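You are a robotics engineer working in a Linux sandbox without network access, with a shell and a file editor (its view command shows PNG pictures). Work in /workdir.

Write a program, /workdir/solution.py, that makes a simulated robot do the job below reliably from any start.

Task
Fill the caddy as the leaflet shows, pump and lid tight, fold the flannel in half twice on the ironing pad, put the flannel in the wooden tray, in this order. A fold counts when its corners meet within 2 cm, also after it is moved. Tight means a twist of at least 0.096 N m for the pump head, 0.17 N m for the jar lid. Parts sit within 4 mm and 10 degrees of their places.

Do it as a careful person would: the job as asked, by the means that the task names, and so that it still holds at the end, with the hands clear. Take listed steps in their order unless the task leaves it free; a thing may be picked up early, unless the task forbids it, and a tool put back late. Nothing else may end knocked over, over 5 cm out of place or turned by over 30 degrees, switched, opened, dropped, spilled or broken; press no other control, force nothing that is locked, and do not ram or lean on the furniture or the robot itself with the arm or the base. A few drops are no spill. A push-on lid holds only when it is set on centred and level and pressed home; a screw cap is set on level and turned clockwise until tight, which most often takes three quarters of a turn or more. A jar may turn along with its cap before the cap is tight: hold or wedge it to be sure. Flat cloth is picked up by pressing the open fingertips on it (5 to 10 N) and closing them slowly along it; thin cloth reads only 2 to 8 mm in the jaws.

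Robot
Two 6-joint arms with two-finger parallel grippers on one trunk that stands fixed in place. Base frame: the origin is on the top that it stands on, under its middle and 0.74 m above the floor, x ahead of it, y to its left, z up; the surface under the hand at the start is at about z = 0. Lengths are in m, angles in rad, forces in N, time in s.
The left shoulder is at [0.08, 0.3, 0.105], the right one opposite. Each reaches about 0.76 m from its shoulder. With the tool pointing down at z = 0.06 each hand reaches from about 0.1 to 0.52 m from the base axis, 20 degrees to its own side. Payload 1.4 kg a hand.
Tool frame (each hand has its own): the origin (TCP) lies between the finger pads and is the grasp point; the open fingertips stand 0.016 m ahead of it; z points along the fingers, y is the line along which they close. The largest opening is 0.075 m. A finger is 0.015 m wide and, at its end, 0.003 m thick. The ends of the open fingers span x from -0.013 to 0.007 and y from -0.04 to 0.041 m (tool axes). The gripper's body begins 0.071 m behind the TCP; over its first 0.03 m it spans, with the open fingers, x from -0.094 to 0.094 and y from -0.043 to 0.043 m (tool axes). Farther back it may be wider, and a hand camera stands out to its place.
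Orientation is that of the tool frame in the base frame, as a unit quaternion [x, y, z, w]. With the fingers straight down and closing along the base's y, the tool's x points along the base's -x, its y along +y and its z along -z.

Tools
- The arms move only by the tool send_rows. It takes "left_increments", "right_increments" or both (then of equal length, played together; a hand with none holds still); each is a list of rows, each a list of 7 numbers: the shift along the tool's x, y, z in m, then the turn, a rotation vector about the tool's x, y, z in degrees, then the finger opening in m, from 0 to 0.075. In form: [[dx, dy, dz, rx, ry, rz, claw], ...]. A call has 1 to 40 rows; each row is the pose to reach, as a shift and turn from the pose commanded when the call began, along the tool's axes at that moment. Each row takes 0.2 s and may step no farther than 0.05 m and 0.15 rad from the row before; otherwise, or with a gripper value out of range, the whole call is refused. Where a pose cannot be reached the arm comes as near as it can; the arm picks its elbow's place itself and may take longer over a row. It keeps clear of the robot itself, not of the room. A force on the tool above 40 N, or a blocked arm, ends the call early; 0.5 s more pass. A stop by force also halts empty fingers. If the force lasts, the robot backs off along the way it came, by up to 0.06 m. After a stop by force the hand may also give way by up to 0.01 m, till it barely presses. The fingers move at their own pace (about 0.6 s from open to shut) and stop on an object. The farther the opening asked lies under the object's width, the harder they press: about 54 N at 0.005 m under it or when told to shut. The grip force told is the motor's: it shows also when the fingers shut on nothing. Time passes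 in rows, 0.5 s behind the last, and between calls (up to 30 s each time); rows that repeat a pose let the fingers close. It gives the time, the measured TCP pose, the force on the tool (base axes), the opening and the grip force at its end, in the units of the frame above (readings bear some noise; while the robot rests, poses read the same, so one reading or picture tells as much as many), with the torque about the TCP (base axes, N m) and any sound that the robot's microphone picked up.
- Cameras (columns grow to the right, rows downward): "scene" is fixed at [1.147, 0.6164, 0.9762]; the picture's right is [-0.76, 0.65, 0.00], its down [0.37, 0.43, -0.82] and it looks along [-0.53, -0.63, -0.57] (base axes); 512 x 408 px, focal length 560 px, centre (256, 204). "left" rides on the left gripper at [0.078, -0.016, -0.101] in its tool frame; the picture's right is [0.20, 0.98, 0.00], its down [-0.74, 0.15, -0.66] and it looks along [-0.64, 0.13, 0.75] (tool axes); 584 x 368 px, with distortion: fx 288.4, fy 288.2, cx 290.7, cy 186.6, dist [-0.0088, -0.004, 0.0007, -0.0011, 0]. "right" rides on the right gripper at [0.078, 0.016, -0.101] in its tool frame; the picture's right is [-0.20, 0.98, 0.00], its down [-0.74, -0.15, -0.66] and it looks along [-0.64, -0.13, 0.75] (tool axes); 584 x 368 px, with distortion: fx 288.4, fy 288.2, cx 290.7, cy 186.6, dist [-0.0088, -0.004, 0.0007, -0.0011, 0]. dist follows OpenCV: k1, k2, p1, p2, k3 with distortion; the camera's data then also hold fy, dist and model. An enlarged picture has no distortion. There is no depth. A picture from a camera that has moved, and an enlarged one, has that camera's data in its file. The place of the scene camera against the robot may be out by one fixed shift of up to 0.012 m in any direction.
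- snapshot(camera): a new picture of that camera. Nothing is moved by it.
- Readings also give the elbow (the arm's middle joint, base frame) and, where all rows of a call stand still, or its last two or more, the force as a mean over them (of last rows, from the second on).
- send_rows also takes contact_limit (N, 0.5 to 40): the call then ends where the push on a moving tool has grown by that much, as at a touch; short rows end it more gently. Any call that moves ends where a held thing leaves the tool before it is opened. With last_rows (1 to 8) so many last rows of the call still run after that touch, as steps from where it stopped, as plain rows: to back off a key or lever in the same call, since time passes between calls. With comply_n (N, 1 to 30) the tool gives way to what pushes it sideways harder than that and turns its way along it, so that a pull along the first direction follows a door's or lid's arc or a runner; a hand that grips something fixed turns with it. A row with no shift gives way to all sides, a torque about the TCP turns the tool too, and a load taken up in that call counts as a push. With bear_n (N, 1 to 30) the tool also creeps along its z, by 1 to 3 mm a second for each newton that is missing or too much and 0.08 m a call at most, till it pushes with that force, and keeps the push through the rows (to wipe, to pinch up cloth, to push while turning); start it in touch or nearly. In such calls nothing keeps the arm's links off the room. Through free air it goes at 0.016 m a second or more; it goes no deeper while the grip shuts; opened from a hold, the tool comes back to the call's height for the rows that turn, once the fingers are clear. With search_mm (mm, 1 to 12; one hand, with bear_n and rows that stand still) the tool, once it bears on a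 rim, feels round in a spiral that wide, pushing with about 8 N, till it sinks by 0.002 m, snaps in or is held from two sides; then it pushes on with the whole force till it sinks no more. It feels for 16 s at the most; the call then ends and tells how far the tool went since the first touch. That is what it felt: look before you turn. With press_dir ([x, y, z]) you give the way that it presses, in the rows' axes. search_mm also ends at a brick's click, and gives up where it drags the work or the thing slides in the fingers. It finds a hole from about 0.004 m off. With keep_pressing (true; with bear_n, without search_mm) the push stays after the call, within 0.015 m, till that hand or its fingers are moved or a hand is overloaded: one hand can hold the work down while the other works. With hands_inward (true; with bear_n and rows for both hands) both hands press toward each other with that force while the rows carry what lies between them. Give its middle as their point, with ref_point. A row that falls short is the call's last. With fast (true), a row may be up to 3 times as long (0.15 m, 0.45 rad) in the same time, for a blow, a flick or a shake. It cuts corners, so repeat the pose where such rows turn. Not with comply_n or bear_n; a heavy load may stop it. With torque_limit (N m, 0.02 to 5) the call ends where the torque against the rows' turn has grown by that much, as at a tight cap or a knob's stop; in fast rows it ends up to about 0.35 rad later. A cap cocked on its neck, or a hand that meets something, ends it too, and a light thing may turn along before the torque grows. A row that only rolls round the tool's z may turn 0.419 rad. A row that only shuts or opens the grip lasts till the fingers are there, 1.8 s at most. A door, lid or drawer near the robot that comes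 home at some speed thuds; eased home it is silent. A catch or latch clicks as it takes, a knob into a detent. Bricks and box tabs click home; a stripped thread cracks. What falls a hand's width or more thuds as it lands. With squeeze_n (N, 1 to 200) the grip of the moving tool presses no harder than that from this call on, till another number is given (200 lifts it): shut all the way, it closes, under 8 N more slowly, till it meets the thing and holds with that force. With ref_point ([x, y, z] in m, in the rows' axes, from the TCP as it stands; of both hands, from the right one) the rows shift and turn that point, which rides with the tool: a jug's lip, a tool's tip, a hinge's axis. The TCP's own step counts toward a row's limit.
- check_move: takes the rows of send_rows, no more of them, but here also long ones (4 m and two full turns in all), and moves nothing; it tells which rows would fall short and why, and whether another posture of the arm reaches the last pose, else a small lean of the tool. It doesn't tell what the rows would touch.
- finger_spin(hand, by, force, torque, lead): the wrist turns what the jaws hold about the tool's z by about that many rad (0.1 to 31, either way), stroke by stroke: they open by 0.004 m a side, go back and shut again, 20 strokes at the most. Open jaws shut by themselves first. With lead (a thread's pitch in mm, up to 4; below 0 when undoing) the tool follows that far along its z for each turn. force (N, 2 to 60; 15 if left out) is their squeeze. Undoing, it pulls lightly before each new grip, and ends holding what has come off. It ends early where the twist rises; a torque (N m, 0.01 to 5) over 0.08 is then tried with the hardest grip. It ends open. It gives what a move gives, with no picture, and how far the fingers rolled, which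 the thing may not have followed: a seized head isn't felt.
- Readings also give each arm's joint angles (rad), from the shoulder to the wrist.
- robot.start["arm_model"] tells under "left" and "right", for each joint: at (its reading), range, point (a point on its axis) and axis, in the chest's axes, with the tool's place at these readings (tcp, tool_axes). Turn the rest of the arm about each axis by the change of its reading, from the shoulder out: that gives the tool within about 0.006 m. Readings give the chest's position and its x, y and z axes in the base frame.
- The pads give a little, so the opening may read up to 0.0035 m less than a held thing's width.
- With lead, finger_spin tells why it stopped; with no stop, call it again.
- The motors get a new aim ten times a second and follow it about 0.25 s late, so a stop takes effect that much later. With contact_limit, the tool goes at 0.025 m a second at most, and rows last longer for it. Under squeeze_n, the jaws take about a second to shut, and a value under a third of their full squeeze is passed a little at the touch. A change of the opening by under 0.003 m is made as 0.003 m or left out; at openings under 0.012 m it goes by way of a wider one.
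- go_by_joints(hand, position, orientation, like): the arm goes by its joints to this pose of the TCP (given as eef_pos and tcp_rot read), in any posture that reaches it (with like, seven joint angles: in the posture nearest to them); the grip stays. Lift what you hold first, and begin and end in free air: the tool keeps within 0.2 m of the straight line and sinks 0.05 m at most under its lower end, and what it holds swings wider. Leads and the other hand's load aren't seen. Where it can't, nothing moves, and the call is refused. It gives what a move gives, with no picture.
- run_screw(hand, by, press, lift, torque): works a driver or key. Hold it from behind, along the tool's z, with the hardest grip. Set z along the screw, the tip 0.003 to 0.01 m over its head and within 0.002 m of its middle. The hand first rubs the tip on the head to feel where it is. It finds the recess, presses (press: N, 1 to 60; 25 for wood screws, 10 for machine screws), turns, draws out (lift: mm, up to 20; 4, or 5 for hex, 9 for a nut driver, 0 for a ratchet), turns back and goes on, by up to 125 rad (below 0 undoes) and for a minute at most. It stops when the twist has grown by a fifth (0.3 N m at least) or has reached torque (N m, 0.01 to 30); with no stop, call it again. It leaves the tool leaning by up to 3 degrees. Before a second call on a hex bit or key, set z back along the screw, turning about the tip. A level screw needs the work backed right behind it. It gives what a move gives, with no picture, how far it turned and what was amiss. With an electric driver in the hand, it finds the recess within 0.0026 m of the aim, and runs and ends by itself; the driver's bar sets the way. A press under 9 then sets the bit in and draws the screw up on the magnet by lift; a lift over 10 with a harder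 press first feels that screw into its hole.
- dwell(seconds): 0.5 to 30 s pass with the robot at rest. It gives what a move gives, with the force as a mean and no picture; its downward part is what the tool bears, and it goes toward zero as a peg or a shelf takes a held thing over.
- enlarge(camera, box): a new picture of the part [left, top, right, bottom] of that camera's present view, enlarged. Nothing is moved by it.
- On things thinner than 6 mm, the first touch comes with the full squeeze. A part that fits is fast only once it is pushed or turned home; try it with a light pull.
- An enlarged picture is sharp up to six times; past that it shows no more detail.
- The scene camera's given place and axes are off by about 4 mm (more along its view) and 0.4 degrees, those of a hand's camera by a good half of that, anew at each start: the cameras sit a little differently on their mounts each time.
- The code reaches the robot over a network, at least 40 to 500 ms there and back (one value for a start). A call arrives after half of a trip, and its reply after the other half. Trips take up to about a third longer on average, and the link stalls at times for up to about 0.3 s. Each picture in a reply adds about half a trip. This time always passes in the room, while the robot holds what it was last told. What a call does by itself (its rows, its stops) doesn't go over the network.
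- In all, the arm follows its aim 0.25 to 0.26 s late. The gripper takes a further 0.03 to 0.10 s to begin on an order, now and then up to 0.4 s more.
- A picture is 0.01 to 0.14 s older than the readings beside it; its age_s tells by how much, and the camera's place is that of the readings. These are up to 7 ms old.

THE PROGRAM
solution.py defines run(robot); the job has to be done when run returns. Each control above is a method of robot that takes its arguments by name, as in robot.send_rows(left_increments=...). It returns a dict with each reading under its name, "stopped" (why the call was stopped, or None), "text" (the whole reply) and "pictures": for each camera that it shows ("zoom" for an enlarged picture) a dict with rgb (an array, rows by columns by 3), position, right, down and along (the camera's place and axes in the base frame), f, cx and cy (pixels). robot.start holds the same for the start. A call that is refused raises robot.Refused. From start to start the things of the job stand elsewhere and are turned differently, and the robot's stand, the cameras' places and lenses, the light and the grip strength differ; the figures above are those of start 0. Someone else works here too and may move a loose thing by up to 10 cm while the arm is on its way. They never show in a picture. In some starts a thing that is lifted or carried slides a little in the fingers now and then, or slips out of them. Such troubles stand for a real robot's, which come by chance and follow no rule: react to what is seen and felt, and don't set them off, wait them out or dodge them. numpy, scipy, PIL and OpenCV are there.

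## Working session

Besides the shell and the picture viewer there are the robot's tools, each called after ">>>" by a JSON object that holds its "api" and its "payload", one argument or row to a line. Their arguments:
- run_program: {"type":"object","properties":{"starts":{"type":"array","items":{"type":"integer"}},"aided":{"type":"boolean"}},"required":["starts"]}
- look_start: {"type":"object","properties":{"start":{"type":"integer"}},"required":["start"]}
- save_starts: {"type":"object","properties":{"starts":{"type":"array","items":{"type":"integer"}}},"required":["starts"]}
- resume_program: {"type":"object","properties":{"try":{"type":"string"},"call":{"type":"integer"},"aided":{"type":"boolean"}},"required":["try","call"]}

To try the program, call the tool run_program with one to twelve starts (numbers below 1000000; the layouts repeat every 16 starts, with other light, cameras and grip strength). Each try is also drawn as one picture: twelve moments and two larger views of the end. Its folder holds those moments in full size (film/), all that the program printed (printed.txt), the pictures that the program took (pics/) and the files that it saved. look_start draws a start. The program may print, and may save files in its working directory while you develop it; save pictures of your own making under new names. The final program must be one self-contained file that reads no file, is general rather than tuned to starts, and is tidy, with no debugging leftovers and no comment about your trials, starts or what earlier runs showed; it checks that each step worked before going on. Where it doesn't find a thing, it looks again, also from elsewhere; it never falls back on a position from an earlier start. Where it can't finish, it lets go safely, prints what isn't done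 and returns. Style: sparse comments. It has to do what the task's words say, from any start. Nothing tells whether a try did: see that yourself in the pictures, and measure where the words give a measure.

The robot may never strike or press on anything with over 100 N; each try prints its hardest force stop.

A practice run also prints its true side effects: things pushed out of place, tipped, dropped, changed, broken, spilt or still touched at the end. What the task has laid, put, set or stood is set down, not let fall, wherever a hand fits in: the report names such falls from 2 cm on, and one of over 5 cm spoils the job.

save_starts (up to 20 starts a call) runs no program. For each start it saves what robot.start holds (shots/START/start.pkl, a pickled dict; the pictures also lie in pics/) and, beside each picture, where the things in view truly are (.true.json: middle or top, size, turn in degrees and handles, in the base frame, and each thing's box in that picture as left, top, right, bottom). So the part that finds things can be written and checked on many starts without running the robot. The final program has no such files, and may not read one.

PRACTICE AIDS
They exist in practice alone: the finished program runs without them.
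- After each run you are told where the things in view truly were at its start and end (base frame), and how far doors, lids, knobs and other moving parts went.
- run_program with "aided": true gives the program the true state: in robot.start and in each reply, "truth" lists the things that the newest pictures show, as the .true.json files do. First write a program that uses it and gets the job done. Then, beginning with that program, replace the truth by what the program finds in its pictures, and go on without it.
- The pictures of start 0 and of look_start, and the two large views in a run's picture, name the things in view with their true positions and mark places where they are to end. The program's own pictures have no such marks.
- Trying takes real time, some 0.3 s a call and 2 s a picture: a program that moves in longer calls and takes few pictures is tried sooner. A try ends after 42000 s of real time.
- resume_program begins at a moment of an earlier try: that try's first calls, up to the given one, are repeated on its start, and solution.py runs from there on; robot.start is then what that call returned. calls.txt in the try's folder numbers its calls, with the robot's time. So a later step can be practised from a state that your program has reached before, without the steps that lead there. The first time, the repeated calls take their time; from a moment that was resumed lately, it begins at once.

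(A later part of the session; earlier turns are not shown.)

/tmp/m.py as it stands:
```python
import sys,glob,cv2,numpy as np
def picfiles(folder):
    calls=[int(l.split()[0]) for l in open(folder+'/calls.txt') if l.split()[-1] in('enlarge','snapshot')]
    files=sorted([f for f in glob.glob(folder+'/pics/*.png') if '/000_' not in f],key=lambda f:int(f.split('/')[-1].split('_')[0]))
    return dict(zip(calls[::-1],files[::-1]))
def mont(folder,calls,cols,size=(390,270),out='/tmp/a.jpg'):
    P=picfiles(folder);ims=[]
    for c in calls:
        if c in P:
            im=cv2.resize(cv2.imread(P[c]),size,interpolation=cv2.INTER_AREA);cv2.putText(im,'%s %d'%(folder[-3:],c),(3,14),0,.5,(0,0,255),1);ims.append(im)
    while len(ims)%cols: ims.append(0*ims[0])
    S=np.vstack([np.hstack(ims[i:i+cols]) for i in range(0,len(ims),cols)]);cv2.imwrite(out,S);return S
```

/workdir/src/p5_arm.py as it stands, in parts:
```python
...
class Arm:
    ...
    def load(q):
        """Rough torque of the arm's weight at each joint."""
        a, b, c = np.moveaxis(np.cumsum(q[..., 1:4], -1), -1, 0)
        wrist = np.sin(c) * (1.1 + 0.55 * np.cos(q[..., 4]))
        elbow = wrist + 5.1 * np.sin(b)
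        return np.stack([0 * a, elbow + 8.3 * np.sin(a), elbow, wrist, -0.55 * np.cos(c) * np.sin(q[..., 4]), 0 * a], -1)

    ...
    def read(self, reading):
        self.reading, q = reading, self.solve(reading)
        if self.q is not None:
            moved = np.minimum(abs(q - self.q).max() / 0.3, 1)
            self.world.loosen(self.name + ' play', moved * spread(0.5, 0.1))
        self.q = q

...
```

View /tmp/a.jpg

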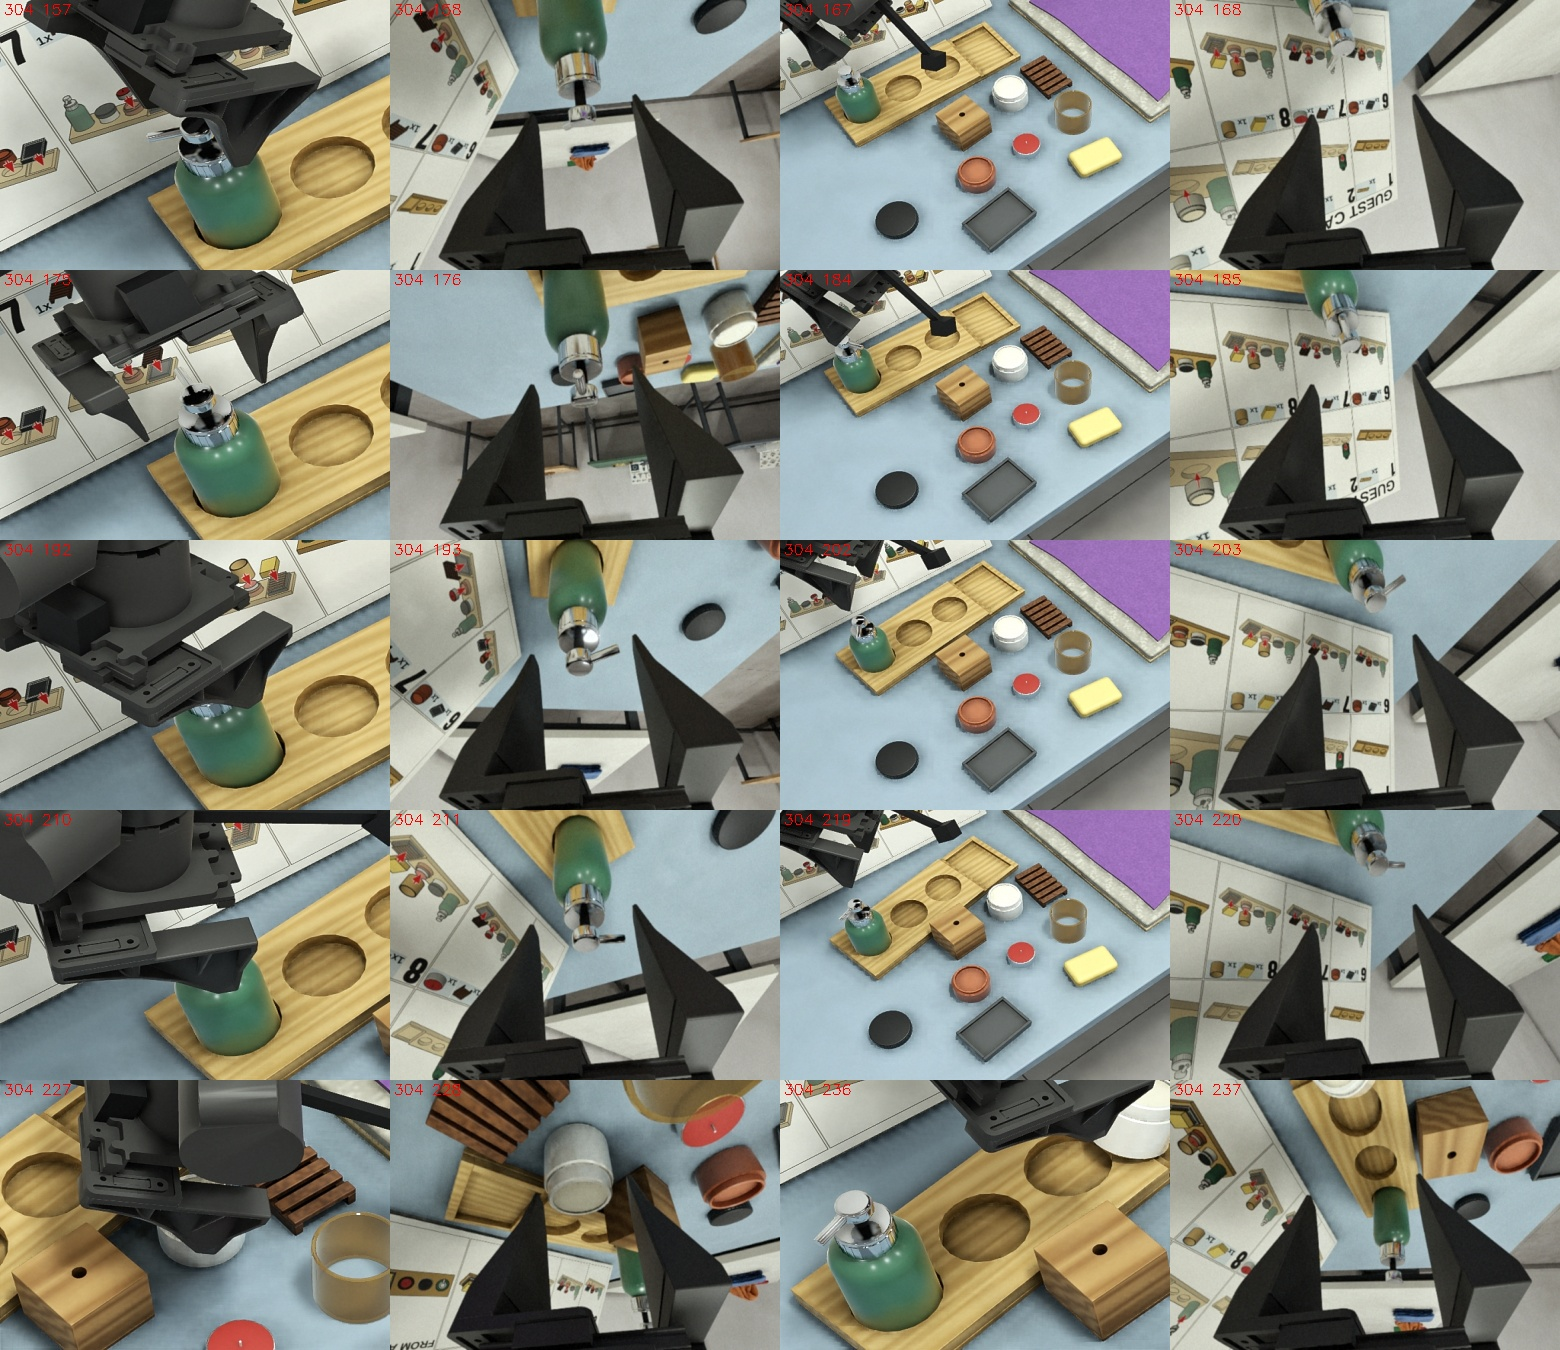

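```bash
cd /workdir; cat src/p5_arm.py; cat runs/052_start304/pics/193_right.json | head -c 900; ls runs/052_start304/pics | sed -n '1,12p'
```

```text
# ---------------------------------------------------------------- the arms

FINGER_SKIN = np.vstack([skin(piece, step) for piece, step in zip(FINGER, (4, 8, 16))])
FINGER_SLACK = np.interp(FINGER_SKIN[:, 2], (-0.06, 0), (3 * MM, 0))
LINK_SKINS = [(joint, skin(piece, 28)) for joint, piece in LINKS[2:]]
TIP = np.array([-1, 0, 11]) * MM
END = np.array([-1, 0, 16]) * MM
OPEN = 0.075
MARGIN = 10 * MM
LENS_DOUBT = spread((2, 2, 3.5), 0.25)


class Arm:
    """Kinematics with the learnt errors of the readings, and moves given as true tool poses."""

    AXES = (Z, Y, Y, Y, X, Z)
    STIFFNESS = np.array([80, 80, 80, 10, 10, 10])

    def __init__(self, robot, name, world):
        self.robot, self.name, self.world, self.lens = robot, name, world, name + ' lens'
        self.claw, self.gripping, self.held, self.q = OPEN, False, None, None
        self.measure(robot.start['arm_model'][name], np.array(robot.start['chest position']))
        side = 1 if name == 'right' else -1
        self.body = [np.array(piece) * MM for piece in hand_pieces(side)]
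        self.body_skin = np.vstack([skin(piece, 14) for piece in hand_pieces(side)])
        world.arms[name] = self
        world.set(name + ' base', turn(Y, -1.2 * DEG), spread((8, 6, 5), (0.4, 0.3, 0.4)))
        world.set(name + ' offsets', np.zeros(6), np.diag((np.array([0.8, 0.8, 1.8, 2.5, 2.5, 2.8]) * DEG) ** 2))
        world.set(name + ' sag', np.array([0, 0.07, 0, 0.5, 0.08, 0]) * DEG,
                  np.diag((np.array([0.01, 0.03, 0.1, 0.2, 0.15, 0.01]) * DEG) ** 2))
        world.set(name + ' play', np.eye(4), spread(0.6, 0.12))
        self.take(robot.start)
        self.command = self.reading
        self.mount = inv(self.reading) @ lens_pose(robot.start['pictures'][name])
        world.set(self.lens, self.mount, LENS_DOUBT, name)

    def measure(self, model, chest):
        used = [0, 1, 3, 4, 5, 6]
        point, axis = np.array(model['point'])[used] + chest, np.array(model['axis'])[used]
        tool = frame(Rotation.from_matrix(np.array(model['tool_axes']).T), np.array(model['tcp']) + chest)
        self.foot = np.r_[point[0, :2], point[1, 2]]
        self.lengths = (norm(point[1] - self.foot), norm(point[2] - point[1]), norm(point[3] - point[2]),
                        norm(np.cross(point[4] - point[3], axis[4])))
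        self.wrist = carry(inv(tool), point[4:5] + axis[4] * ((point[3] - point[4]) @ axis[4]))[0] * [1, 0, 1]
        q = self.solve(tool)
        sign = np.sign([F[:3, :3] @ a @ b for F, a, b in zip(self.frames(q), self.AXES, axis)])
        reach = np.array(model['range'])[used] - np.array(model['at'])[used, None]
        self.limits = np.sort(q[:, None] + sign[:, None] * reach)
        self.limits[2, 0] = 0.12

    def frames(self, q):
        out, upper, fore, link = self.lengths
        steps = self.foot, out * X, upper * Z, fore * Z, link * Z, 0 * Z
        T, frames = np.eye(4), []
        for step, axis, angle in zip(steps, self.AXES, np.moveaxis(q, -1, 0)):
            T = T @ shift(step) @ turn(axis, angle)
            frames.append(T)
        return frames + [T @ shift(-self.wrist)]

    def solve(self, T):
        out, upper, fore, link = self.lengths
        W = place_of(T @ shift(self.wrist)) - self.foot
        bearing = np.arctan2(W[..., 1], W[..., 0])
        R = turn(Z, -bearing) @ T
        lean = np.arctan2(R[..., 0, 2], R[..., 2, 2]) % (2 * np.pi)
        r = np.hypot(W[..., 0], W[..., 1]) - out - link * np.sin(lean)
        h = W[..., 2] - link * np.cos(lean)
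        elbow = np.arccos(np.clip((r * r + h * h - upper ** 2 - fore ** 2) / (2 * upper * fore), -1, 1))
        shoulder = np.arctan2(r, h) - np.arctan2(fore * np.sin(elbow), upper + fore * np.cos(elbow))
        return np.stack([bearing, shoulder, elbow, lean - shoulder - elbow, -np.arcsin(np.clip(R[..., 1, 2], -1, 1)),
                         np.arctan2(R[..., 1, 0], R[..., 1, 1])], -1)

    @staticmethod
    def load(q):
        """Rough torque of the arm's weight at each joint."""
        a, b, c = np.moveaxis(np.cumsum(q[..., 1:4], -1), -1, 0)
        wrist = np.sin(c) * (1.1 + 0.55 * np.cos(q[..., 4]))
        elbow = wrist + 5.1 * np.sin(b)
        return np.stack([0 * a, elbow + 8.3 * np.sin(a), elbow, wrist, -0.55 * np.cos(c) * np.sin(q[..., 4]), 0 * a], -1)

    def bend(self, q):
        return self.world.value[self.name + ' offsets'] + self.world.value[self.name + ' sag'] * self.load(q)

    def true_frames(self, q):
        return [self.world.value[self.name + ' base'] @ F for F in self.frames(q + self.bend(q))]

    def locate(self):
        value, slot = self.world.value, self.world.slot
        frames = self.true_frames(self.q)
        T = frames[-1] @ value[self.name + ' play']
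        screws = np.array([adjoint(F)[:, 3:] @ axis for F, axis in zip(frames, self.AXES)]).T
        J = np.zeros((6, len(self.world.cov)))
        for part, block in (('base', adjoint(value[self.name + ' base'])), ('offsets', screws),
                            ('sag', screws * self.load(self.q)), ('play', adjoint(T))):
            J[:, slot[self.name + ' ' + part]] = block
        return T, J

    @property
    def pose(self):
        return self.locate()[0]

    @property
    def tip(self):
        return tips(self.pose)

    @property
    def halted(self):
        return self.reply['stopped'] or 'out of reach' in self.reply['text'] and 'out of reach'

    def tool(self, q):
        return self.true_frames(q)[-1] @ self.world.value[self.name + ' play']

    def joints(self, T):
        """The joint readings that put the tool truly at T, and how far they keep from their limits."""
        value = self.world.value
        true = self.solve(inv(value[self.name + ' base']) @ T @ inv(value[self.name + ' play']))
        q = true - self.bend(true - self.bend(true))
        room = np.minimum(q - self.limits[:, 0], self.limits[:, 1] - q).min(-1)
        return q, np.minimum(room, true[..., 2] - self.limits[2, 0])

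    @staticmethod
    def fingers(T, width):
        return [T @ np.diag([1, side, 1, 1]) @ shift(width / 2 * Y) for side in (1, -1)]

    def pieces(self, own=False):
        T = self.pose
        pieces = [carry(F, np.array(piece) * MM) for F in self.fingers(T, self.width) for piece in FINGER]
        if own:
            return pieces + [carry(T, self.body[0])]
        frames = self.true_frames(self.q)
        return pieces + [carry(T, piece) for piece in self.body] + [carry(frames[j], piece * MM) for j, piece in LINKS]

    def take(self, reply):
        self.reply = reply
        self.width = reply[self.name + '_gripper_width']
        self.read(frame(Rotation.from_quat(reply[self.name + '_tcp_rot']), reply[self.name + '_eef_pos']))

    def read(self, reading):
        self.reading, q = reading, self.solve(reading)
        if self.q is not None:
            moved = np.minimum(abs(q - self.q).max() / 0.3, 1)
            self.world.loosen(self.name + ' play', moved * spread(0.5, 0.1))
        self.q = q

    def clearance(self, T, width, allow=None, load=None):
        """For each tool pose, the gap between the arm and all things; below zero where it can't reach."""
        poses = T.reshape(-1, 4, 4)
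        q, room = self.joints(poses)
        gap, able = np.minimum(room, 0) - FAR, np.flatnonzero(room > 0.02)
        hand = [carry(F, FINGER_SKIN) for F in self.fingers(np.eye(4), width)] + [self.body_skin]
        slack = [FINGER_SLACK, FINGER_SLACK, np.full(len(self.body_skin), 4 * MM)]
        if load is not None:
            hand, slack = hand + [load], slack + [np.zeros(len(load))]
        slack = np.concatenate(slack + [np.full(len(points), 8 * MM) for _, points in LINK_SKINS])
        for first in range(0, len(able), 300):
            some = able[first:first + 300]
            frames = self.true_frames(q[some])
            P = [carry(poses[some], np.vstack(hand))] + [carry(frames[j], points) for j, points in LINK_SKINS]
            gap[some] = (self.world.distance(np.concatenate(P, 1), allow or {}, self) - slack).min(1)
        return gap.reshape(T.shape[:-2])

    def sweep(self, a, b, shares):
        return self.tool(a + np.outer(shares, b - a))

    def within_reach(self, path):
        """The path with the hand swung out about its fingertips as far as the joints need it."""
        def swung(angles):
            axes = unit(np.cross(tips(path) - self.foot, Z)) * angles[..., None]
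            return posed(small(np.concatenate([0 * axes, axes], -1)) @ path, tips(path))

        angles = np.arange(0, 52, 2)[:, None] * DEG + np.zeros(len(path))
        need = angles[(np.minimum(self.joints(swung(angles))[1], 0.2) - 0.02 * angles).argmax(0), 0]
        gone = np.r_[0, np.cumsum(norm(np.diff(tips(path), axis=0), axis=1))]
        return swung((need - 4 * abs(gone[:, None] - gone)).max(1))

    def postures(self, start, end):
        """Ever more and higher postures to pass through between two others."""
        def between_them(count, least):
            share = RANDOM.uniform(-0.3, 1.3, (count, 1)).clip(0, 1)
            scatter = RANDOM.uniform(least, 1, (count, 1)) * RANDOM.normal(0, (0.2, 0.15, 0.2, 0.25, 0.15, 0.5), (count, 6))
            return start + share * (end - start) + scatter

        def feet(q):
            return (self.tool(q) @ self.world.value[self.held])[..., 2, 3]

        yield np.zeros((0, 6))
        for rise in (0.01, 0.025, 0.04, 0.06, 0.09) * bool(self.held):
            q, (low, high) = between_them(120, 0), np.sort([feet(start), feet(end)])
            heights = RANDOM.triangular(low, high + rise, high + rise, len(q))
            yield self.joints(raised(self.tool(q), heights - feet(q)))[0]
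        yield np.array([start + share * (end - start) - lift * np.eye(6)[1] for share in (0, 0.5, 1) for lift in (0.1, 0.2, 0.3, 0.42)])
        for count in (60, 200, 500):
            yield between_them(count, 0.2) - np.outer(RANDOM.uniform(0.1, 0.5, count), np.eye(6)[1])

    def route(self, goal):
        """A clear way to the goal, low if a thing is held: the shortest through a random road map, checked edge by edge."""
        load = None
        if self.held:
            points = SHAPES[self.held].skin
            load = carry(self.world.value[self.held], points - 6 * MM * Z * (points[:, 2:] < 3 * MM))
        width = self.width if self.gripping else max(self.width, self.claw)
        ends = np.array([self.pose, goal])
        marks = np.array([[0, 0, 0.016], [0.09, 0, -0.11], [-0.09, 0, -0.08]])
        least = np.clip(self.clearance(ends, width, load=load), -FAR, MARGIN) - MM

        def lacks(T):
            away = norm(carry(T, marks)[:, None] - carry(ends, marks), axis=-1).max(-1)
            need = np.minimum((least + 0.15 * away).min(1), MARGIN)
            free = self.clearance(T, width, load=load)
            return (np.where(free > -FAR, free, np.where(away.min(1) < 0.02, FAR, -1)) < need)

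        def steps(a, b):
            T = carry(self.sweep(a, b, np.linspace(0, 1, 9)), marks)
            return int(norm(np.diff(T, axis=0), axis=-1).max(1).sum() / (12 * MM)) + 2

        nodes, verdicts = np.array([self.q, self.joints(goal)[0]]), {}
        for q in self.postures(*nodes):
            q = np.clip(q, self.limits[:, 0] + 0.1, self.limits[:, 1] - 0.1)
            T = self.true_frames(q)[-1]
            level = tilt_of(T @ self.world.value[self.held]) < 30 * DEG if self.held else True
            nodes = np.vstack([nodes, q[level & ~lacks(T)]])
            cost = norm((nodes[:, None] - nodes) * [2, 2, 1.5, 1, 1, 0.7], axis=-1)
            cost = (cost + 0.15 * cost ** 2 + 0.25) * (1 - np.eye(len(nodes)))
            for (a, b), clear in verdicts.items():
                cost[a, b] = cost[b, a] = cost[a, b] * clear
            for _ in range(60):
                length, before = dijkstra(cost, indices=1, return_predecessors=True)
                if np.isinf(length[0]):
                    break
                way = [0]
                while way[-1] != 1:
                    way.append(before[way[-1]])
                for a, b in zip(way, way[1:]):
                    if (a, b) not in verdicts:
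                        shares = np.linspace(0, 1, steps(nodes[a], nodes[b]) + 1)[1:-1]
                        verdicts[a, b] = not lacks(self.sweep(nodes[a], nodes[b], shares)).any()
                    if not verdicts[a, b]:
                        cost[a, b] = cost[b, a] = 0
                        break
                else:
                    return np.vstack([paced(self.sweep(nodes[a], nodes[b], np.linspace(0, 1, 300)))
                                      for a, b in zip(way, way[1:])])
        raise Trouble('the %s hand finds no clear way' % self.name)

    @property
    def lag(self):
        """How far friction holds the joints back from their aims."""
        return np.clip(self.solve(self.command) - self.q, -DEG, DEG)

    def trust(self, share):
        """Rows count from the last command, which is not told; takes it to lie that much nearer to the reading."""
        self.command = self.command @ small(share * between(self.command, self.reading))

    def rows(self, aims):
        steps = between(self.command, self.frames(aims)[-1])
        return np.c_[steps[:, :3], steps[:, 3:] / DEG, np.full(len(steps), self.claw)].tolist()

    def moved(self, rows, reply, loaded=False):
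        self.take(reply)
        self.command = self.command @ small(np.array(rows[-1][:6]) * ([1] * 3 + [DEG] * 3))
        lag = between(self.command, self.reading)
        if self.halted or not loaded and (norm(lag[:3]) > 7 * MM or norm(lag[3:]) > 2 * DEG):
            self.command = self.reading
        if self.held and (self.width < 0.02 or 'left the tool' in (reply['stopped'] or '')):
            raise Slip('the %s slipped out of the hand' % self.held)

    def send(self, rows, loaded=False, **options):
        self.moved(rows, order(self.robot, {self: rows}, **options), loaded)
        if 'bear_n' in options:
            self.command = self.reading
        return not self.halted

    def drive(self, aims, loaded=False):
        """Sends joint aims as rows, with more between them where a step is too long; tells whether all of them ran."""
        aims = np.vstack([self.solve(self.command), aims])
        counts = lengths(self.frames(aims)[-1], 0.045, 0.135).astype(int) + 1
        aims = np.vstack([np.linspace(a, b, count + 1)[1:] for a, b, count in zip(aims, aims[1:], counts)])
        return all(self.send(self.rows(aims[i:i + 40]), loaded) for i in range(0, len(aims), 40))

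    def follow(self, path, trust=0.3):
        self.trust(trust)
        return self.drive(self.joints(path)[0])

    def go(self, goal):
        for _ in range(3):
            if self.follow(self.route(goal)) or self.miss(goal) < 6 * MM:
                return
            if 'force' in self.halted:
                break
        raise Trouble('the %s hand was stopped on its way: %s' % (self.name, self.halted))

    def glide(self, goal, step=0.03, trust=0.3):
        return self.follow(paced(straight(self.pose, goal), step), trust)

    def settle(self, goal, point=TIP, within=0.5 * MM, tries=6):
        """Creeps up on a pose against the joints' friction, till a point of the tool is there."""
        for _ in range(tries):
            if self.miss(goal, point) < within and norm(between(self.pose, goal)[3:]) < DEG:
                return
            self.glide(goal, trust=0.8)

    def stroke(self, goal, way=Z):
        """Plans a short stroke down a way to a pose, in which every joint slides and so lags by the same each time."""
        top = shift(16 * MM * way) @ goal
        tops = posed(small(RANDOM.uniform(-3, 3, (200, 6)) * np.repeat((0, DEG), 3)) @ top, tips(top))
        q, (backs, room) = self.joints(goal)[0], self.joints(tops)
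        merit = ((backs - q) * np.sign(self.joints(top)[0] - q)).min(1) + np.minimum(room - 0.03, 0)
        beyond = np.outer((0.6, 1, 1, 0.6, 0.25, 0), backs[merit.argmax()] - q)
        self.drive(q + beyond, True)
        return lambda goal: self.drive(self.joints(goal)[0] + beyond + self.lag, True)

    def miss(self, goal, point=TIP):
        return norm((carry(goal, point[None]) - carry(self.pose, point[None])) * [1, 1, 0.5])

    def levers(self, q, point):
        """How a point of the tool shifts and turns with each joint."""
        frames = np.stack(self.true_frames(q)[:6], -3)
        axes = (frames[..., :3, :3] @ np.array(self.AXES)[..., None])[..., 0]
        return np.concatenate([np.cross(axes, point - place_of(frames)), axes], -1)

    def pressing(self, path, point, forces):
        """The joint aims that follow the path and press on a point with these forces, each soft joint beyond its place."""
        q = self.joints(path)[0]
        beyond = (self.levers(q, point)[..., :3] * forces[:, None]).sum(-1) / self.STIFFNESS
        return q + beyond / np.maximum(abs(beyond).max(1, keepdims=True) / 0.34, 1)

    def bear(self, path, point, forces, lag=0):
        return self.drive(self.pressing(path, point, forces) + lag, True)

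    def jaws(self, claw, squeeze=None):
        self.claw, self.gripping = float(min(claw, OPEN)), squeeze is not None
        self.send([[0] * 6 + [self.claw]] * 2, **({'squeeze_n': squeeze} if squeeze else {}))


def straight(A, B):
    return A @ small(np.outer(np.linspace(0, 1, 200), between(A, B)))


def lengths(poses, step, angle):
    """From pose to pose, how many rows of that size it takes."""
    moves = between(poses[:-1], poses[1:])
    return np.maximum(norm(moves[:, :3], axis=1) / step, norm(moves[:, 3:], axis=1) / angle)


def paced(poses, step=0.035, angle=0.115):
    """Rows out of a dense run of poses, easing in and out."""
    gone = np.r_[0, np.cumsum(lengths(poses, step, angle))]
    n = int(gone[-1]) + 1 + (gone[-1] > 0.3) + (gone[-1] > 1)
    pace = np.minimum(np.minimum(np.arange(1, n + 1), np.arange(n, 0, -1)) / 2, 1)
    index = np.searchsorted(gone, gone[-1] * np.cumsum(pace)[:-1] / pace.sum())
    return poses[np.r_[index, -1]]


def tips(T):
    return carry(T, END[None])[..., 0, :]


def posed(T, tip):
    return shift(tip - tips(T)) @ T


def leaned(T, toward, degrees):
    return posed(turn(np.cross(toward, Z), degrees * DEG) @ T, tips(T))


def through(poses):
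    """A dense path on which the fingertips go straight from pose to pose."""
    shares = np.linspace(0, 1, 31)[1:, None]
    return np.vstack([posed(A @ small(shares * between(A, B)), tips(A) + shares * (tips(B) - tips(A)))
                      for A, B in zip(poses, poses[1:])])


def move(ways, step=12 * MM, trust=0.3):
    """Moves the hands together, each through as many poses of its own; tells whether they got there."""
    joints = {arm: np.vstack([arm.q, arm.joints(arm.within_reach(through([arm.pose, *way])))[0]]) for arm, way in ways.items()}
    gone = np.r_[0, np.cumsum(np.max([lengths(arm.tool(q), step, 0.085) for arm, q in joints.items()], 0))]
    marks = np.linspace(0, gone[-1], int(gone[-1]) + 2)[1:]
    for arm in ways:
        arm.trust(trust)
    return all(play({arm: np.transpose([np.interp(marks[i:i + 40], gone, angle) for angle in q.T]) for arm, q in joints.items()})
               for i in range(0, len(marks), 40))


def play(aims):
    rows = {arm: arm.rows(aims[arm]) for arm in aims}
    reply = order(next(iter(rows)).robot, rows)
    for arm in rows:
        arm.moved(rows[arm], reply)
    return not arm.halted


def order(robot, rows, **options):
    try:
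        return robot.send_rows(**{arm.name + '_increments': rows[arm] for arm in rows}, **options)
    except robot.Refused as error:
        for arm in rows:
            arm.command = arm.reading
        raise Trouble('a move was refused: %s' % error) from None


000_left.json
000_left.png
000_right.json
000_right.png
000_scene.json
000_scene.png
001_zoom.json
001_zoom.png
002_zoom.json
002_zoom.png
005_zoom.json
005_zoom.pngcat: runs/052_start304/pics/193_right.json: No such file or directory
```

```bash
cd /workdir; cat > /tmp/p.py <<'E'
exec(open('/tmp/m.py').read())
import json
from scipy.spatial.transform import Rotation as Ro
def hp(folder,calls):
    P=picfiles(folder)
    j0=json.load(open(folder+'/pics/000_right.json'))
    for c in calls:
        if c in P and ('right' in P[c] or 'left' in P[c]):
            j=json.load(open(P[c][:-3]+'json'));R=np.c_[j['right'],j['down'],j['along']]
            s=1 if 'right' in P[c] else -1
            M=np.array([[-.2*s,.98,0],[-.74,-.15*s,-.66],[-.64,-.13*s,.75]]).T
            Rt=R@M.T;p=np.array(j['position'])-Rt@[.078,.016*s,-.101]
            print(c,P[c].split('/')[-1],(p*1000).round(),'z',Rt[:,2].round(2),'y',Rt[:,1].round(2))
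E
python -c "
exec(open('/tmp/p.py').read())
hp('runs/052_start304',range(150,260))
mont('runs/052_start304',[189,190,192,193,202,203,204,205,207,208,210,211],3,(520,370))"; cat runs/052_start304/pics/001_zoom.json | head -c 700; ls runs/052_start304/film
```

```text
150 176_right.png [ 244. -701.  193.] z [-0.33 -0.52 -0.79] y [ 0.58 -0.77  0.26]
152 178_right.png [ 244. -701.  193.] z [-0.33 -0.52 -0.79] y [ 0.58 -0.77  0.26]
155 181_right.png [ 221. -716.  174.] z [ 0.13 -0.64 -0.75] y [ 0.97  0.24 -0.03]
158 185_right.png [ 221. -716.  146.] z [ 0.12 -0.65 -0.75] y [ 0.97  0.22 -0.03]
168 196_right.png [ 228. -715.  198.] z [-0.43 -0.55 -0.72] y [ 0.56 -0.78  0.26]
170 198_right.png [ 228. -715.  198.] z [-0.43 -0.55 -0.72] y [ 0.56 -0.78  0.26]
173 201_right.png [ 215. -721.  171.] z [ 0.46 -0.06 -0.88] y [ 0.01  1.   -0.07]
176 204_right.png [ 216. -723.  135.] z [ 0.47 -0.06 -0.88] y [ 0.01  1.   -0.06]
185 215_right.png [ 243. -707.  194.] z [-0.34 -0.52 -0.78] y [ 0.56 -0.78  0.28]
187 217_right.png [ 243. -707.  194.] z [-0.33 -0.52 -0.78] y [ 0.56 -0.78  0.28]
190 220_right.png [ 222. -719.  174.] z [ 0.07 -0.32 -0.95] y [ 0.94  0.33 -0.04]
193 223_right.png [ 222. -721.  140.] z [ 0.06 -0.31 -0.95] y [ 0.94  0.33 -0.05]
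203 234_right.png [ 236. -696.  192.] z [-0.08 -0.4  -0.91] y [ 0.66 -0.71  0.25]
205 236_right.png [ 236. -696.  192.] z [-0.08 -0.4  -0.91] y [ 0.66 -0.71  0.25]
208 239_right.png [ 251. -702.  173.] z [-0.08 -0.32 -0.94] y [ 0.96 -0.27  0.01]
211 243_right.png [ 251. -710.  137.] z [-0.08 -0.31 -0.95] y [ 0.97 -0.26 -0.  ]
220 252_right.png [ 262. -698.  201.] z [-0.08 -0.45 -0.89] y [ 0.72 -0.64  0.26]
222 255_right.png [ 262. -698.  201.] z [-0.08 -0.45 -0.89] y [ 0.72 -0.64  0.26]
225 258_right.png [ 342. -541.   81.] z [-0.18 -0.39 -0.9 ] y [ 0.87 -0.49  0.04]
228 261_right.png [ 338. -539.   55.] z [-0.18 -0.4  -0.9 ] y [ 0.86 -0.5   0.05]
237 271_right.png [ 263. -595.  130.] z [-0.08 -0.32 -0.94] y [ 0.99  0.02 -0.1 ]
240 274_right.png [ 345. -290.  178.] z [ 0.03 -0.04 -1.  ] y [0.82 0.58 0.  ]
244 278_right.png [ 318. -523.  193.] z [ 0.12 -0.12 -0.98] y [ 0.5   0.86 -0.05]
248 282_right.png [ 409. -445.  193.] z [ 0.11 -0.29 -0.95] y [0.94 0.34 0.01]
252 286_right.png [ 308. -623.  183.] z [ 0.24 -0.13 -0.96] y [ 0.26  0.96 -0.07]
256 290_right.png [ 416. -659.   86.] z [ 0.25 -0.16 -0.95] y [ 0.38  0.92 -0.05]
259 293_right.png [ 419. -657.   48.] z [ 0.24 -0.16 -0.96] y [ 0.39  0.92 -0.05]
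{"position": [0.8333, -0.8325, 0.9331], "right": [0.6281, 0.7781, 0.0], "down": [0.6027, -0.4864, -0.6326], "along": [-0.4923, 0.3973, -0.7745], "f": 1134.1, "cx": 476.2, "cy": 62.3, "age_s": 0.049}00_0s.png
01_49s.png
02_140s.png
03_244s.png
04_401s.png
05_640s.png
06_867s.png
07_942s.png
08_1095s.png
09_1194s.png
10_1352s.png
11_1368s.png
```

View /tmp/a.jpg

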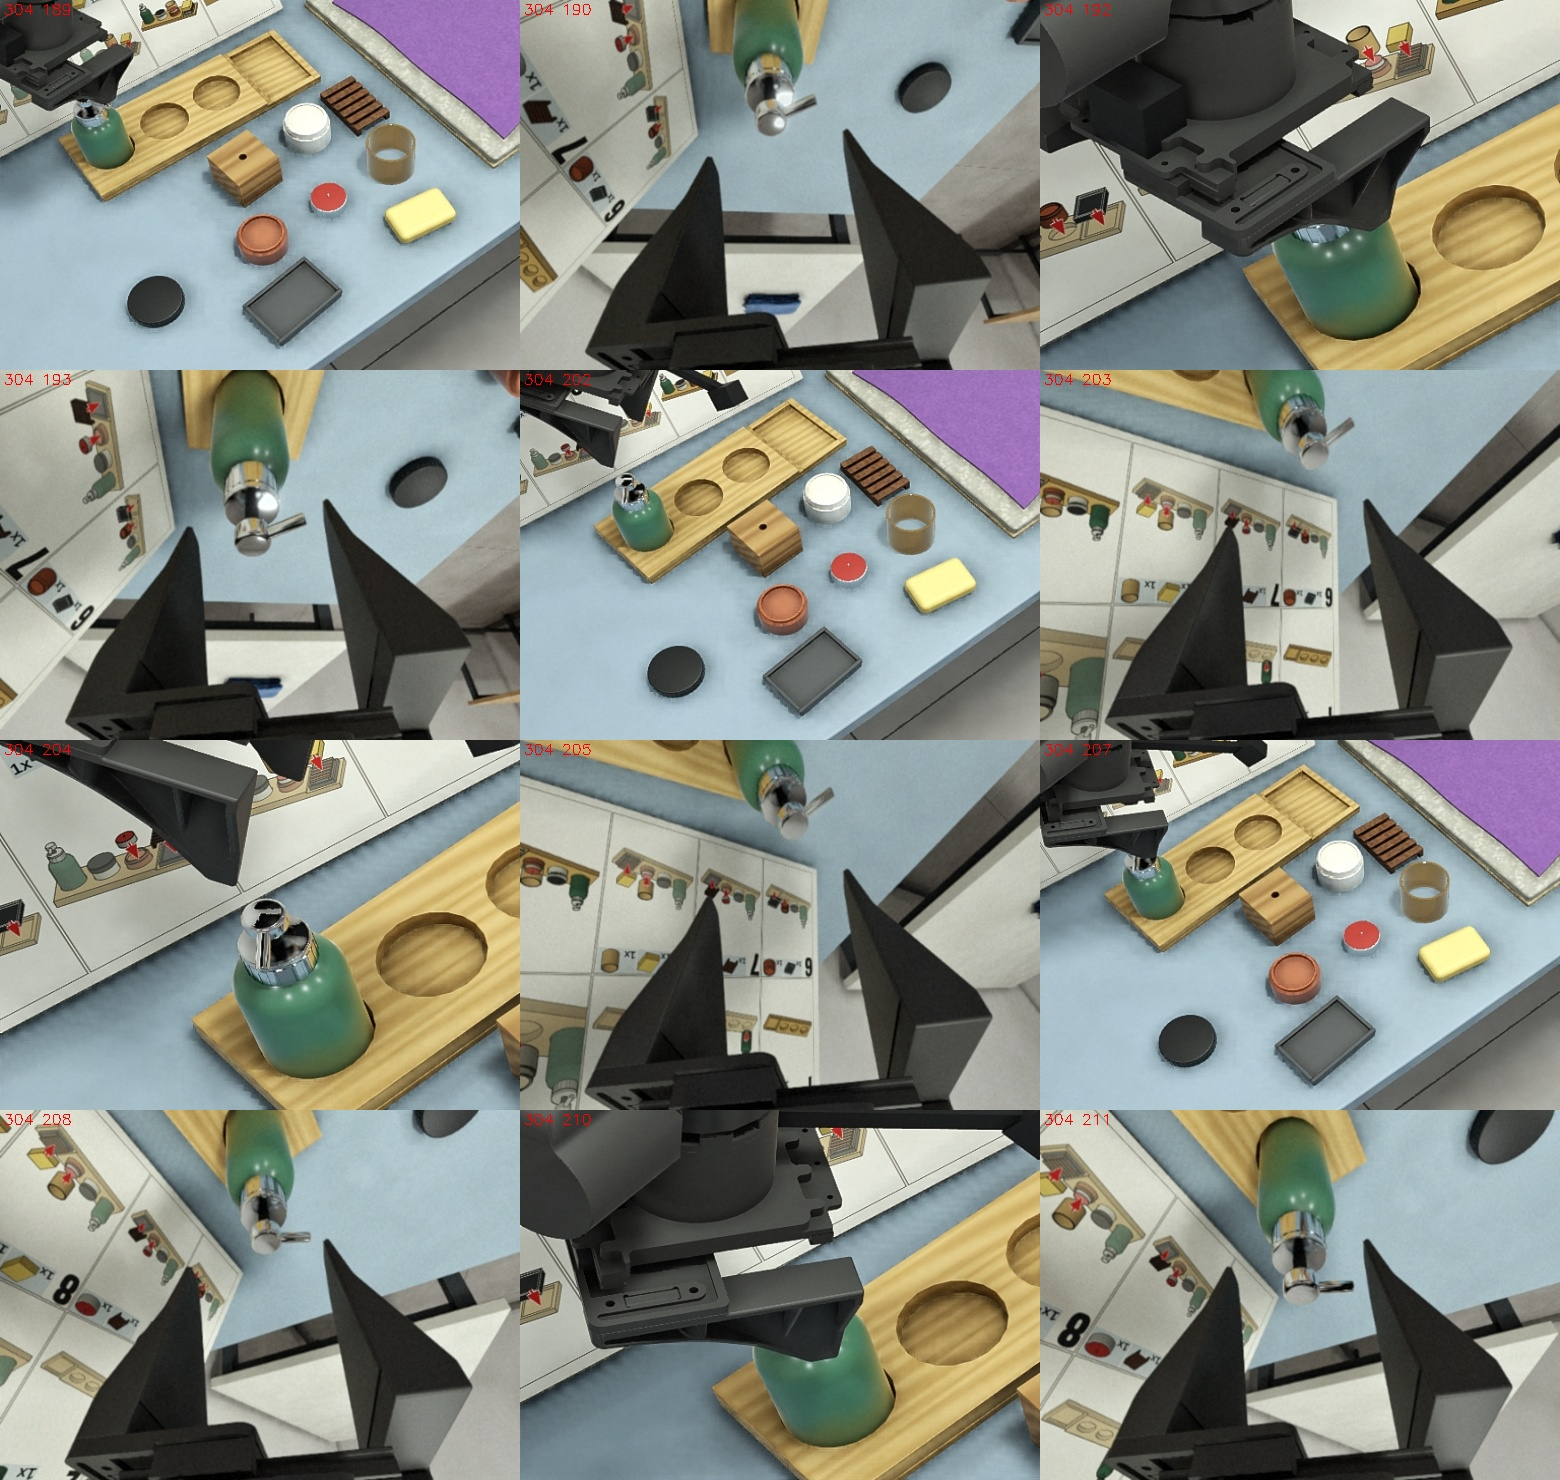

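```bash
cd /workdir; for s in 300 307 308 311 304; do echo $s; tail -125 runs/052_start$s/calls.txt | awk '{printf "%s %s %s|", $1,int($2),substr($4,1,2)} END{print ""}'; done; grep -l "slipped" runs/0[2-4]*/log.txt | wc -l; grep -h "slipped" runs/0[2-4]*/log.txt | cut -c1-120 | head -30
```

```text
300
504 789 se|505 789 en|506 789 sn|507 792 se|508 793 se|509 795 se|510 795 en|511 795 sn|512 798 se|513 800 se|514 802 se|515 802 en|516 802 sn|517 804 se|518 806 se|519 806 en|520 806 sn|521 810 se|522 813 se|523 813 sn|524 813 sn|525 814 en|526 814 en|527 817 se|528 817 sn|529 817 en|530 820 se|531 820 sn|532 821 en|533 826 se|534 827 sn|535 827 en|536 832 se|537 832 sn|538 833 en|539 835 se|540 836 se|541 837 se|542 839 se|543 841 se|544 844 se|545 844 se|546 847 se|547 849 se|548 849 en|549 850 se|550 852 se|551 853 se|552 854 en|553 855 se|554 859 se|555 860 se|556 861 se|557 861 en|558 868 se|559 870 se|560 872 se|561 877 se|562 880 se|563 880 sn|564 880 sn|565 881 en|566 881 en|567 884 se|568 884 sn|569 885 en|570 888 se|571 888 sn|572 888 en|573 890 se|574 891 se|575 892 se|576 894 se|577 897 se|578 897 en|579 899 se|580 900 se|581 903 se|582 904 sn|583 904 en|584 908 se|585 909 se|586 913 se|587 914 se|588 914 se|589 915 en|590 916 se|591 919 se|592 921 se|593 922 sn|594 922 sn|595 926 en|596 926 en|597 930 se|598 931 sn|599 931 en|600 933 se|601 935 se|602 936 se|603 936 sn|604 939 se|605 941 se|606 942 se|607 945 se|608 945 en|609 949 se|610 951 se|611 953 se|612 956 se|613 956 sn|614 957 sn|615 957 en|616 957 en|617 961 se|618 961 sn|619 961 en|620 963 se|621 965 se|622 968 se|623 970 se|624 973 se|625 973 sn|626 974 sn|627 977 en|628 977 en|
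307
493 808 sn|494 811 se|495 813 se|496 814 sn|497 814 sn|498 815 en|499 815 en|500 818 se|501 819 sn|502 819 en|503 822 se|504 822 sn|505 822 en|506 828 se|507 829 sn|508 829 en|509 833 se|510 834 sn|511 834 en|512 837 se|513 837 se|514 838 se|515 841 se|516 843 se|517 845 se|518 846 se|519 847 se|520 850 se|521 852 se|522 852 en|523 854 se|524 856 se|525 857 se|526 857 en|527 859 se|528 863 se|529 864 se|530 865 se|531 865 en|532 869 se|533 871 se|534 873 se|535 879 se|536 882 se|537 882 sn|538 882 sn|539 883 en|540 884 en|541 886 se|542 887 sn|543 887 en|544 890 se|545 891 sn|546 891 en|547 894 se|548 894 se|549 895 se|550 898 se|551 900 se|552 901 en|553 903 se|554 904 se|555 907 se|556 908 sn|557 908 en|558 912 se|559 913 se|560 917 se|561 918 se|562 919 se|563 919 en|564 925 se|565 928 se|566 931 se|567 931 sn|568 932 sn|569 932 en|570 933 en|571 936 se|572 937 sn|573 937 en|574 939 se|575 940 se|576 942 se|577 943 se|578 943 sn|579 946 se|580 946 sn|581 947 en|582 949 se|583 950 se|584 951 se|585 953 se|586 953 sn|587 955 se|588 956 sn|589 957 se|590 957 sn|591 960 se|592 963 se|593 965 se|594 968 se|595 969 se|596 972 se|597 972 en|598 976 se|599 978 se|600 980 se|601 983 se|602 983 sn|603 984 sn|604 984 en|605 985 en|606 988 se|607 989 sn|608 989 en|609 991 se|610 993 se|611 996 se|612 998 se|613 1001 se|614 1001 sn|615 1002 sn|616 1002 en|617 1003 en|
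308
486 732 sn|487 735 se|488 735 en|489 735 sn|490 737 se|491 738 se|492 740 se|493 740 en|494 740 sn|495 743 se|496 745 se|497 746 se|498 747 en|499 747 sn|500 748 se|501 750 se|502 750 en|503 750 sn|504 753 se|505 755 se|506 755 sn|507 755 sn|508 756 en|509 756 en|510 759 se|511 759 sn|512 760 en|513 762 se|514 762 sn|515 763 en|516 768 se|517 768 sn|518 768 en|519 773 se|520 773 sn|521 773 en|522 775 se|523 776 se|524 777 se|525 779 se|526 782 se|527 784 se|528 785 se|529 785 se|530 788 se|531 790 se|532 790 en|533 791 se|534 793 se|535 794 se|536 794 en|537 796 se|538 800 se|539 801 se|540 802 se|541 802 en|542 804 se|543 806 se|544 808 se|545 813 se|546 816 se|547 816 sn|548 816 sn|549 817 en|550 817 en|551 820 se|552 820 sn|553 820 en|554 823 se|555 823 sn|556 823 en|557 825 se|558 826 se|559 828 se|560 832 se|561 832 en|562 833 se|563 834 se|564 837 se|565 837 sn|566 837 en|567 841 se|568 842 se|569 846 se|570 847 se|571 847 en|572 849 se|573 851 se|574 854 se|575 854 sn|576 854 sn|577 855 en|578 855 en|579 859 se|580 859 sn|581 859 en|582 861 se|583 863 se|584 864 se|585 864 sn|586 867 se|587 868 se|588 869 se|589 872 se|590 872 en|591 876 se|592 878 se|593 880 se|594 883 se|595 883 sn|596 883 sn|597 884 en|598 884 en|599 888 se|600 888 sn|601 888 en|602 890 se|603 892 se|604 895 se|605 897 se|606 900 se|607 900 sn|608 900 sn|609 901 en|610 901 en|
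311
494 928 se|495 930 se|496 932 se|497 938 se|498 938 en|499 939 sn|500 942 se|501 942 en|502 943 sn|503 946 se|504 948 se|505 950 se|506 950 en|507 951 sn|508 953 se|509 955 se|510 955 en|511 956 sn|512 960 se|513 961 en|514 961 sn|515 964 se|516 965 en|517 965 sn|518 969 se|519 971 se|520 973 se|521 975 se|522 978 se|523 978 en|524 979 sn|525 982 se|526 983 en|527 983 sn|528 986 se|529 988 se|530 990 se|531 990 en|532 991 sn|533 994 se|534 996 se|535 1004 se|536 1004 en|537 1005 sn|538 1008 se|539 1008 en|540 1009 sn|541 1011 se|542 1013 se|543 1013 en|544 1014 sn|545 1017 se|546 1020 se|547 1020 sn|548 1021 sn|549 1022 en|550 1023 en|551 1027 se|552 1028 sn|553 1028 en|554 1035 se|555 1035 sn|556 1036 sn|557 1037 en|558 1037 en|559 1039 sn|560 1040 sn|561 1041 en|562 1041 en|563 1043 sn|564 1044 sn|565 1045 en|566 1045 en|567 1047 sn|568 1048 sn|569 1049 en|570 1050 en|571 1051 sn|572 1052 sn|573 1053 en|574 1054 en|575 1056 sn|576 1056 sn|577 1058 en|578 1058 en|579 1060 sn|580 1060 sn|581 1062 en|582 1062 en|583 1067 se|584 1068 sn|585 1068 en|586 1075 se|587 1076 sn|588 1076 en|589 1082 se|590 1083 sn|591 1084 en|592 1089 se|593 1090 sn|594 1090 en|595 1093 se|596 1094 se|597 1096 se|598 1098 se|599 1101 se|600 1103 se|601 1104 se|602 1105 se|603 1108 se|604 1110 se|605 1111 en|606 1112 se|607 1115 se|608 1117 se|609 1117 en|610 1119 se|611 1123 se|612 1125 se|613 1126 se|614 1126 en|615 1128 se|616 1131 se|617 1133 se|618 1138 se|
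304
603 1164 se|604 1164 en|605 1164 sn|606 1170 se|607 1170 en|608 1170 sn|609 1173 se|610 1174 se|611 1175 se|612 1176 en|613 1176 sn|614 1178 se|615 1180 se|616 1182 se|617 1182 en|618 1182 sn|619 1185 se|620 1186 se|621 1186 en|622 1187 sn|623 1191 se|624 1193 se|625 1194 sn|626 1194 sn|627 1194 en|628 1194 en|629 1197 se|630 1197 sn|631 1198 en|632 1205 se|633 1205 sn|634 1205 en|635 1212 se|636 1212 sn|637 1213 en|638 1222 se|639 1222 sn|640 1222 en|641 1226 se|642 1229 se|643 1231 se|644 1233 se|645 1234 se|646 1236 se|647 1239 se|648 1239 en|649 1241 se|650 1243 se|651 1244 se|652 1244 en|653 1245 se|654 1250 se|655 1251 se|656 1251 se|657 1251 en|658 1254 se|659 1256 se|660 1258 se|661 1263 se|662 1266 se|663 1266 sn|664 1266 sn|665 1267 en|666 1267 en|667 1270 se|668 1270 sn|669 1270 en|670 1279 se|671 1279 sn|672 1279 en|673 1286 se|674 1287 se|675 1289 se|676 1292 se|677 1292 en|678 1294 se|679 1296 se|680 1299 se|681 1299 sn|682 1299 en|683 1304 se|684 1305 se|685 1309 se|686 1309 en|687 1312 se|688 1314 se|689 1317 se|690 1317 sn|691 1317 sn|692 1318 en|693 1318 en|694 1321 se|695 1321 sn|696 1321 en|697 1328 se|698 1329 se|699 1330 se|700 1331 se|701 1331 se|702 1332 sn|703 1334 se|704 1335 se|705 1337 se|706 1340 se|707 1340 en|708 1345 se|709 1346 se|710 1348 se|711 1351 se|712 1351 sn|713 1351 sn|714 1352 en|715 1352 en|716 1355 se|717 1355 sn|718 1355 en|719 1357 se|720 1359 se|721 1362 se|722 1364 se|723 1367 se|724 1367 sn|725 1367 sn|726 1368 en|727 1368 en|
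6
[70 111] @ !! the jar slipped out of the hand
[179 277] @ !! the dish slipped out of the hand
[1119 2575] @ !! the dish slipped out of the hand
[2559 6049] @ !! the dish slipped out of the hand
    raise Slip('the %s slipped out of the hand' % self.held)
<run_path>.Slip: the dish slipped out of the hand
[960 1317] @ !! the holder slipped out of the hand
[352 818] @ !! the holder slipped out of the hand
[423 946] @ !! the dish slipped out of the hand
[410 646] @ !! the dish slipped out of the hand
[211 345] @ !! the jar slipped out of the hand
```

```bash
cd /workdir; python -c "
exec(open('/tmp/p.py').read())
import numpy as np
A=[mont('runs/052_start%d'%s,c,5,(380,290)) for s,c in ((300,[552,566,582,596,603]),(300,[598,616,618,619,628]),(307,[526,540,556,570,578]),(307,[586,588,590,605,617]),(308,[536,550,565,578,585]),(308,[580,598,600,601,610]))]
cv2.imwrite('/tmp/a.jpg',np.vstack(A))"
```

```text
(no output)
```

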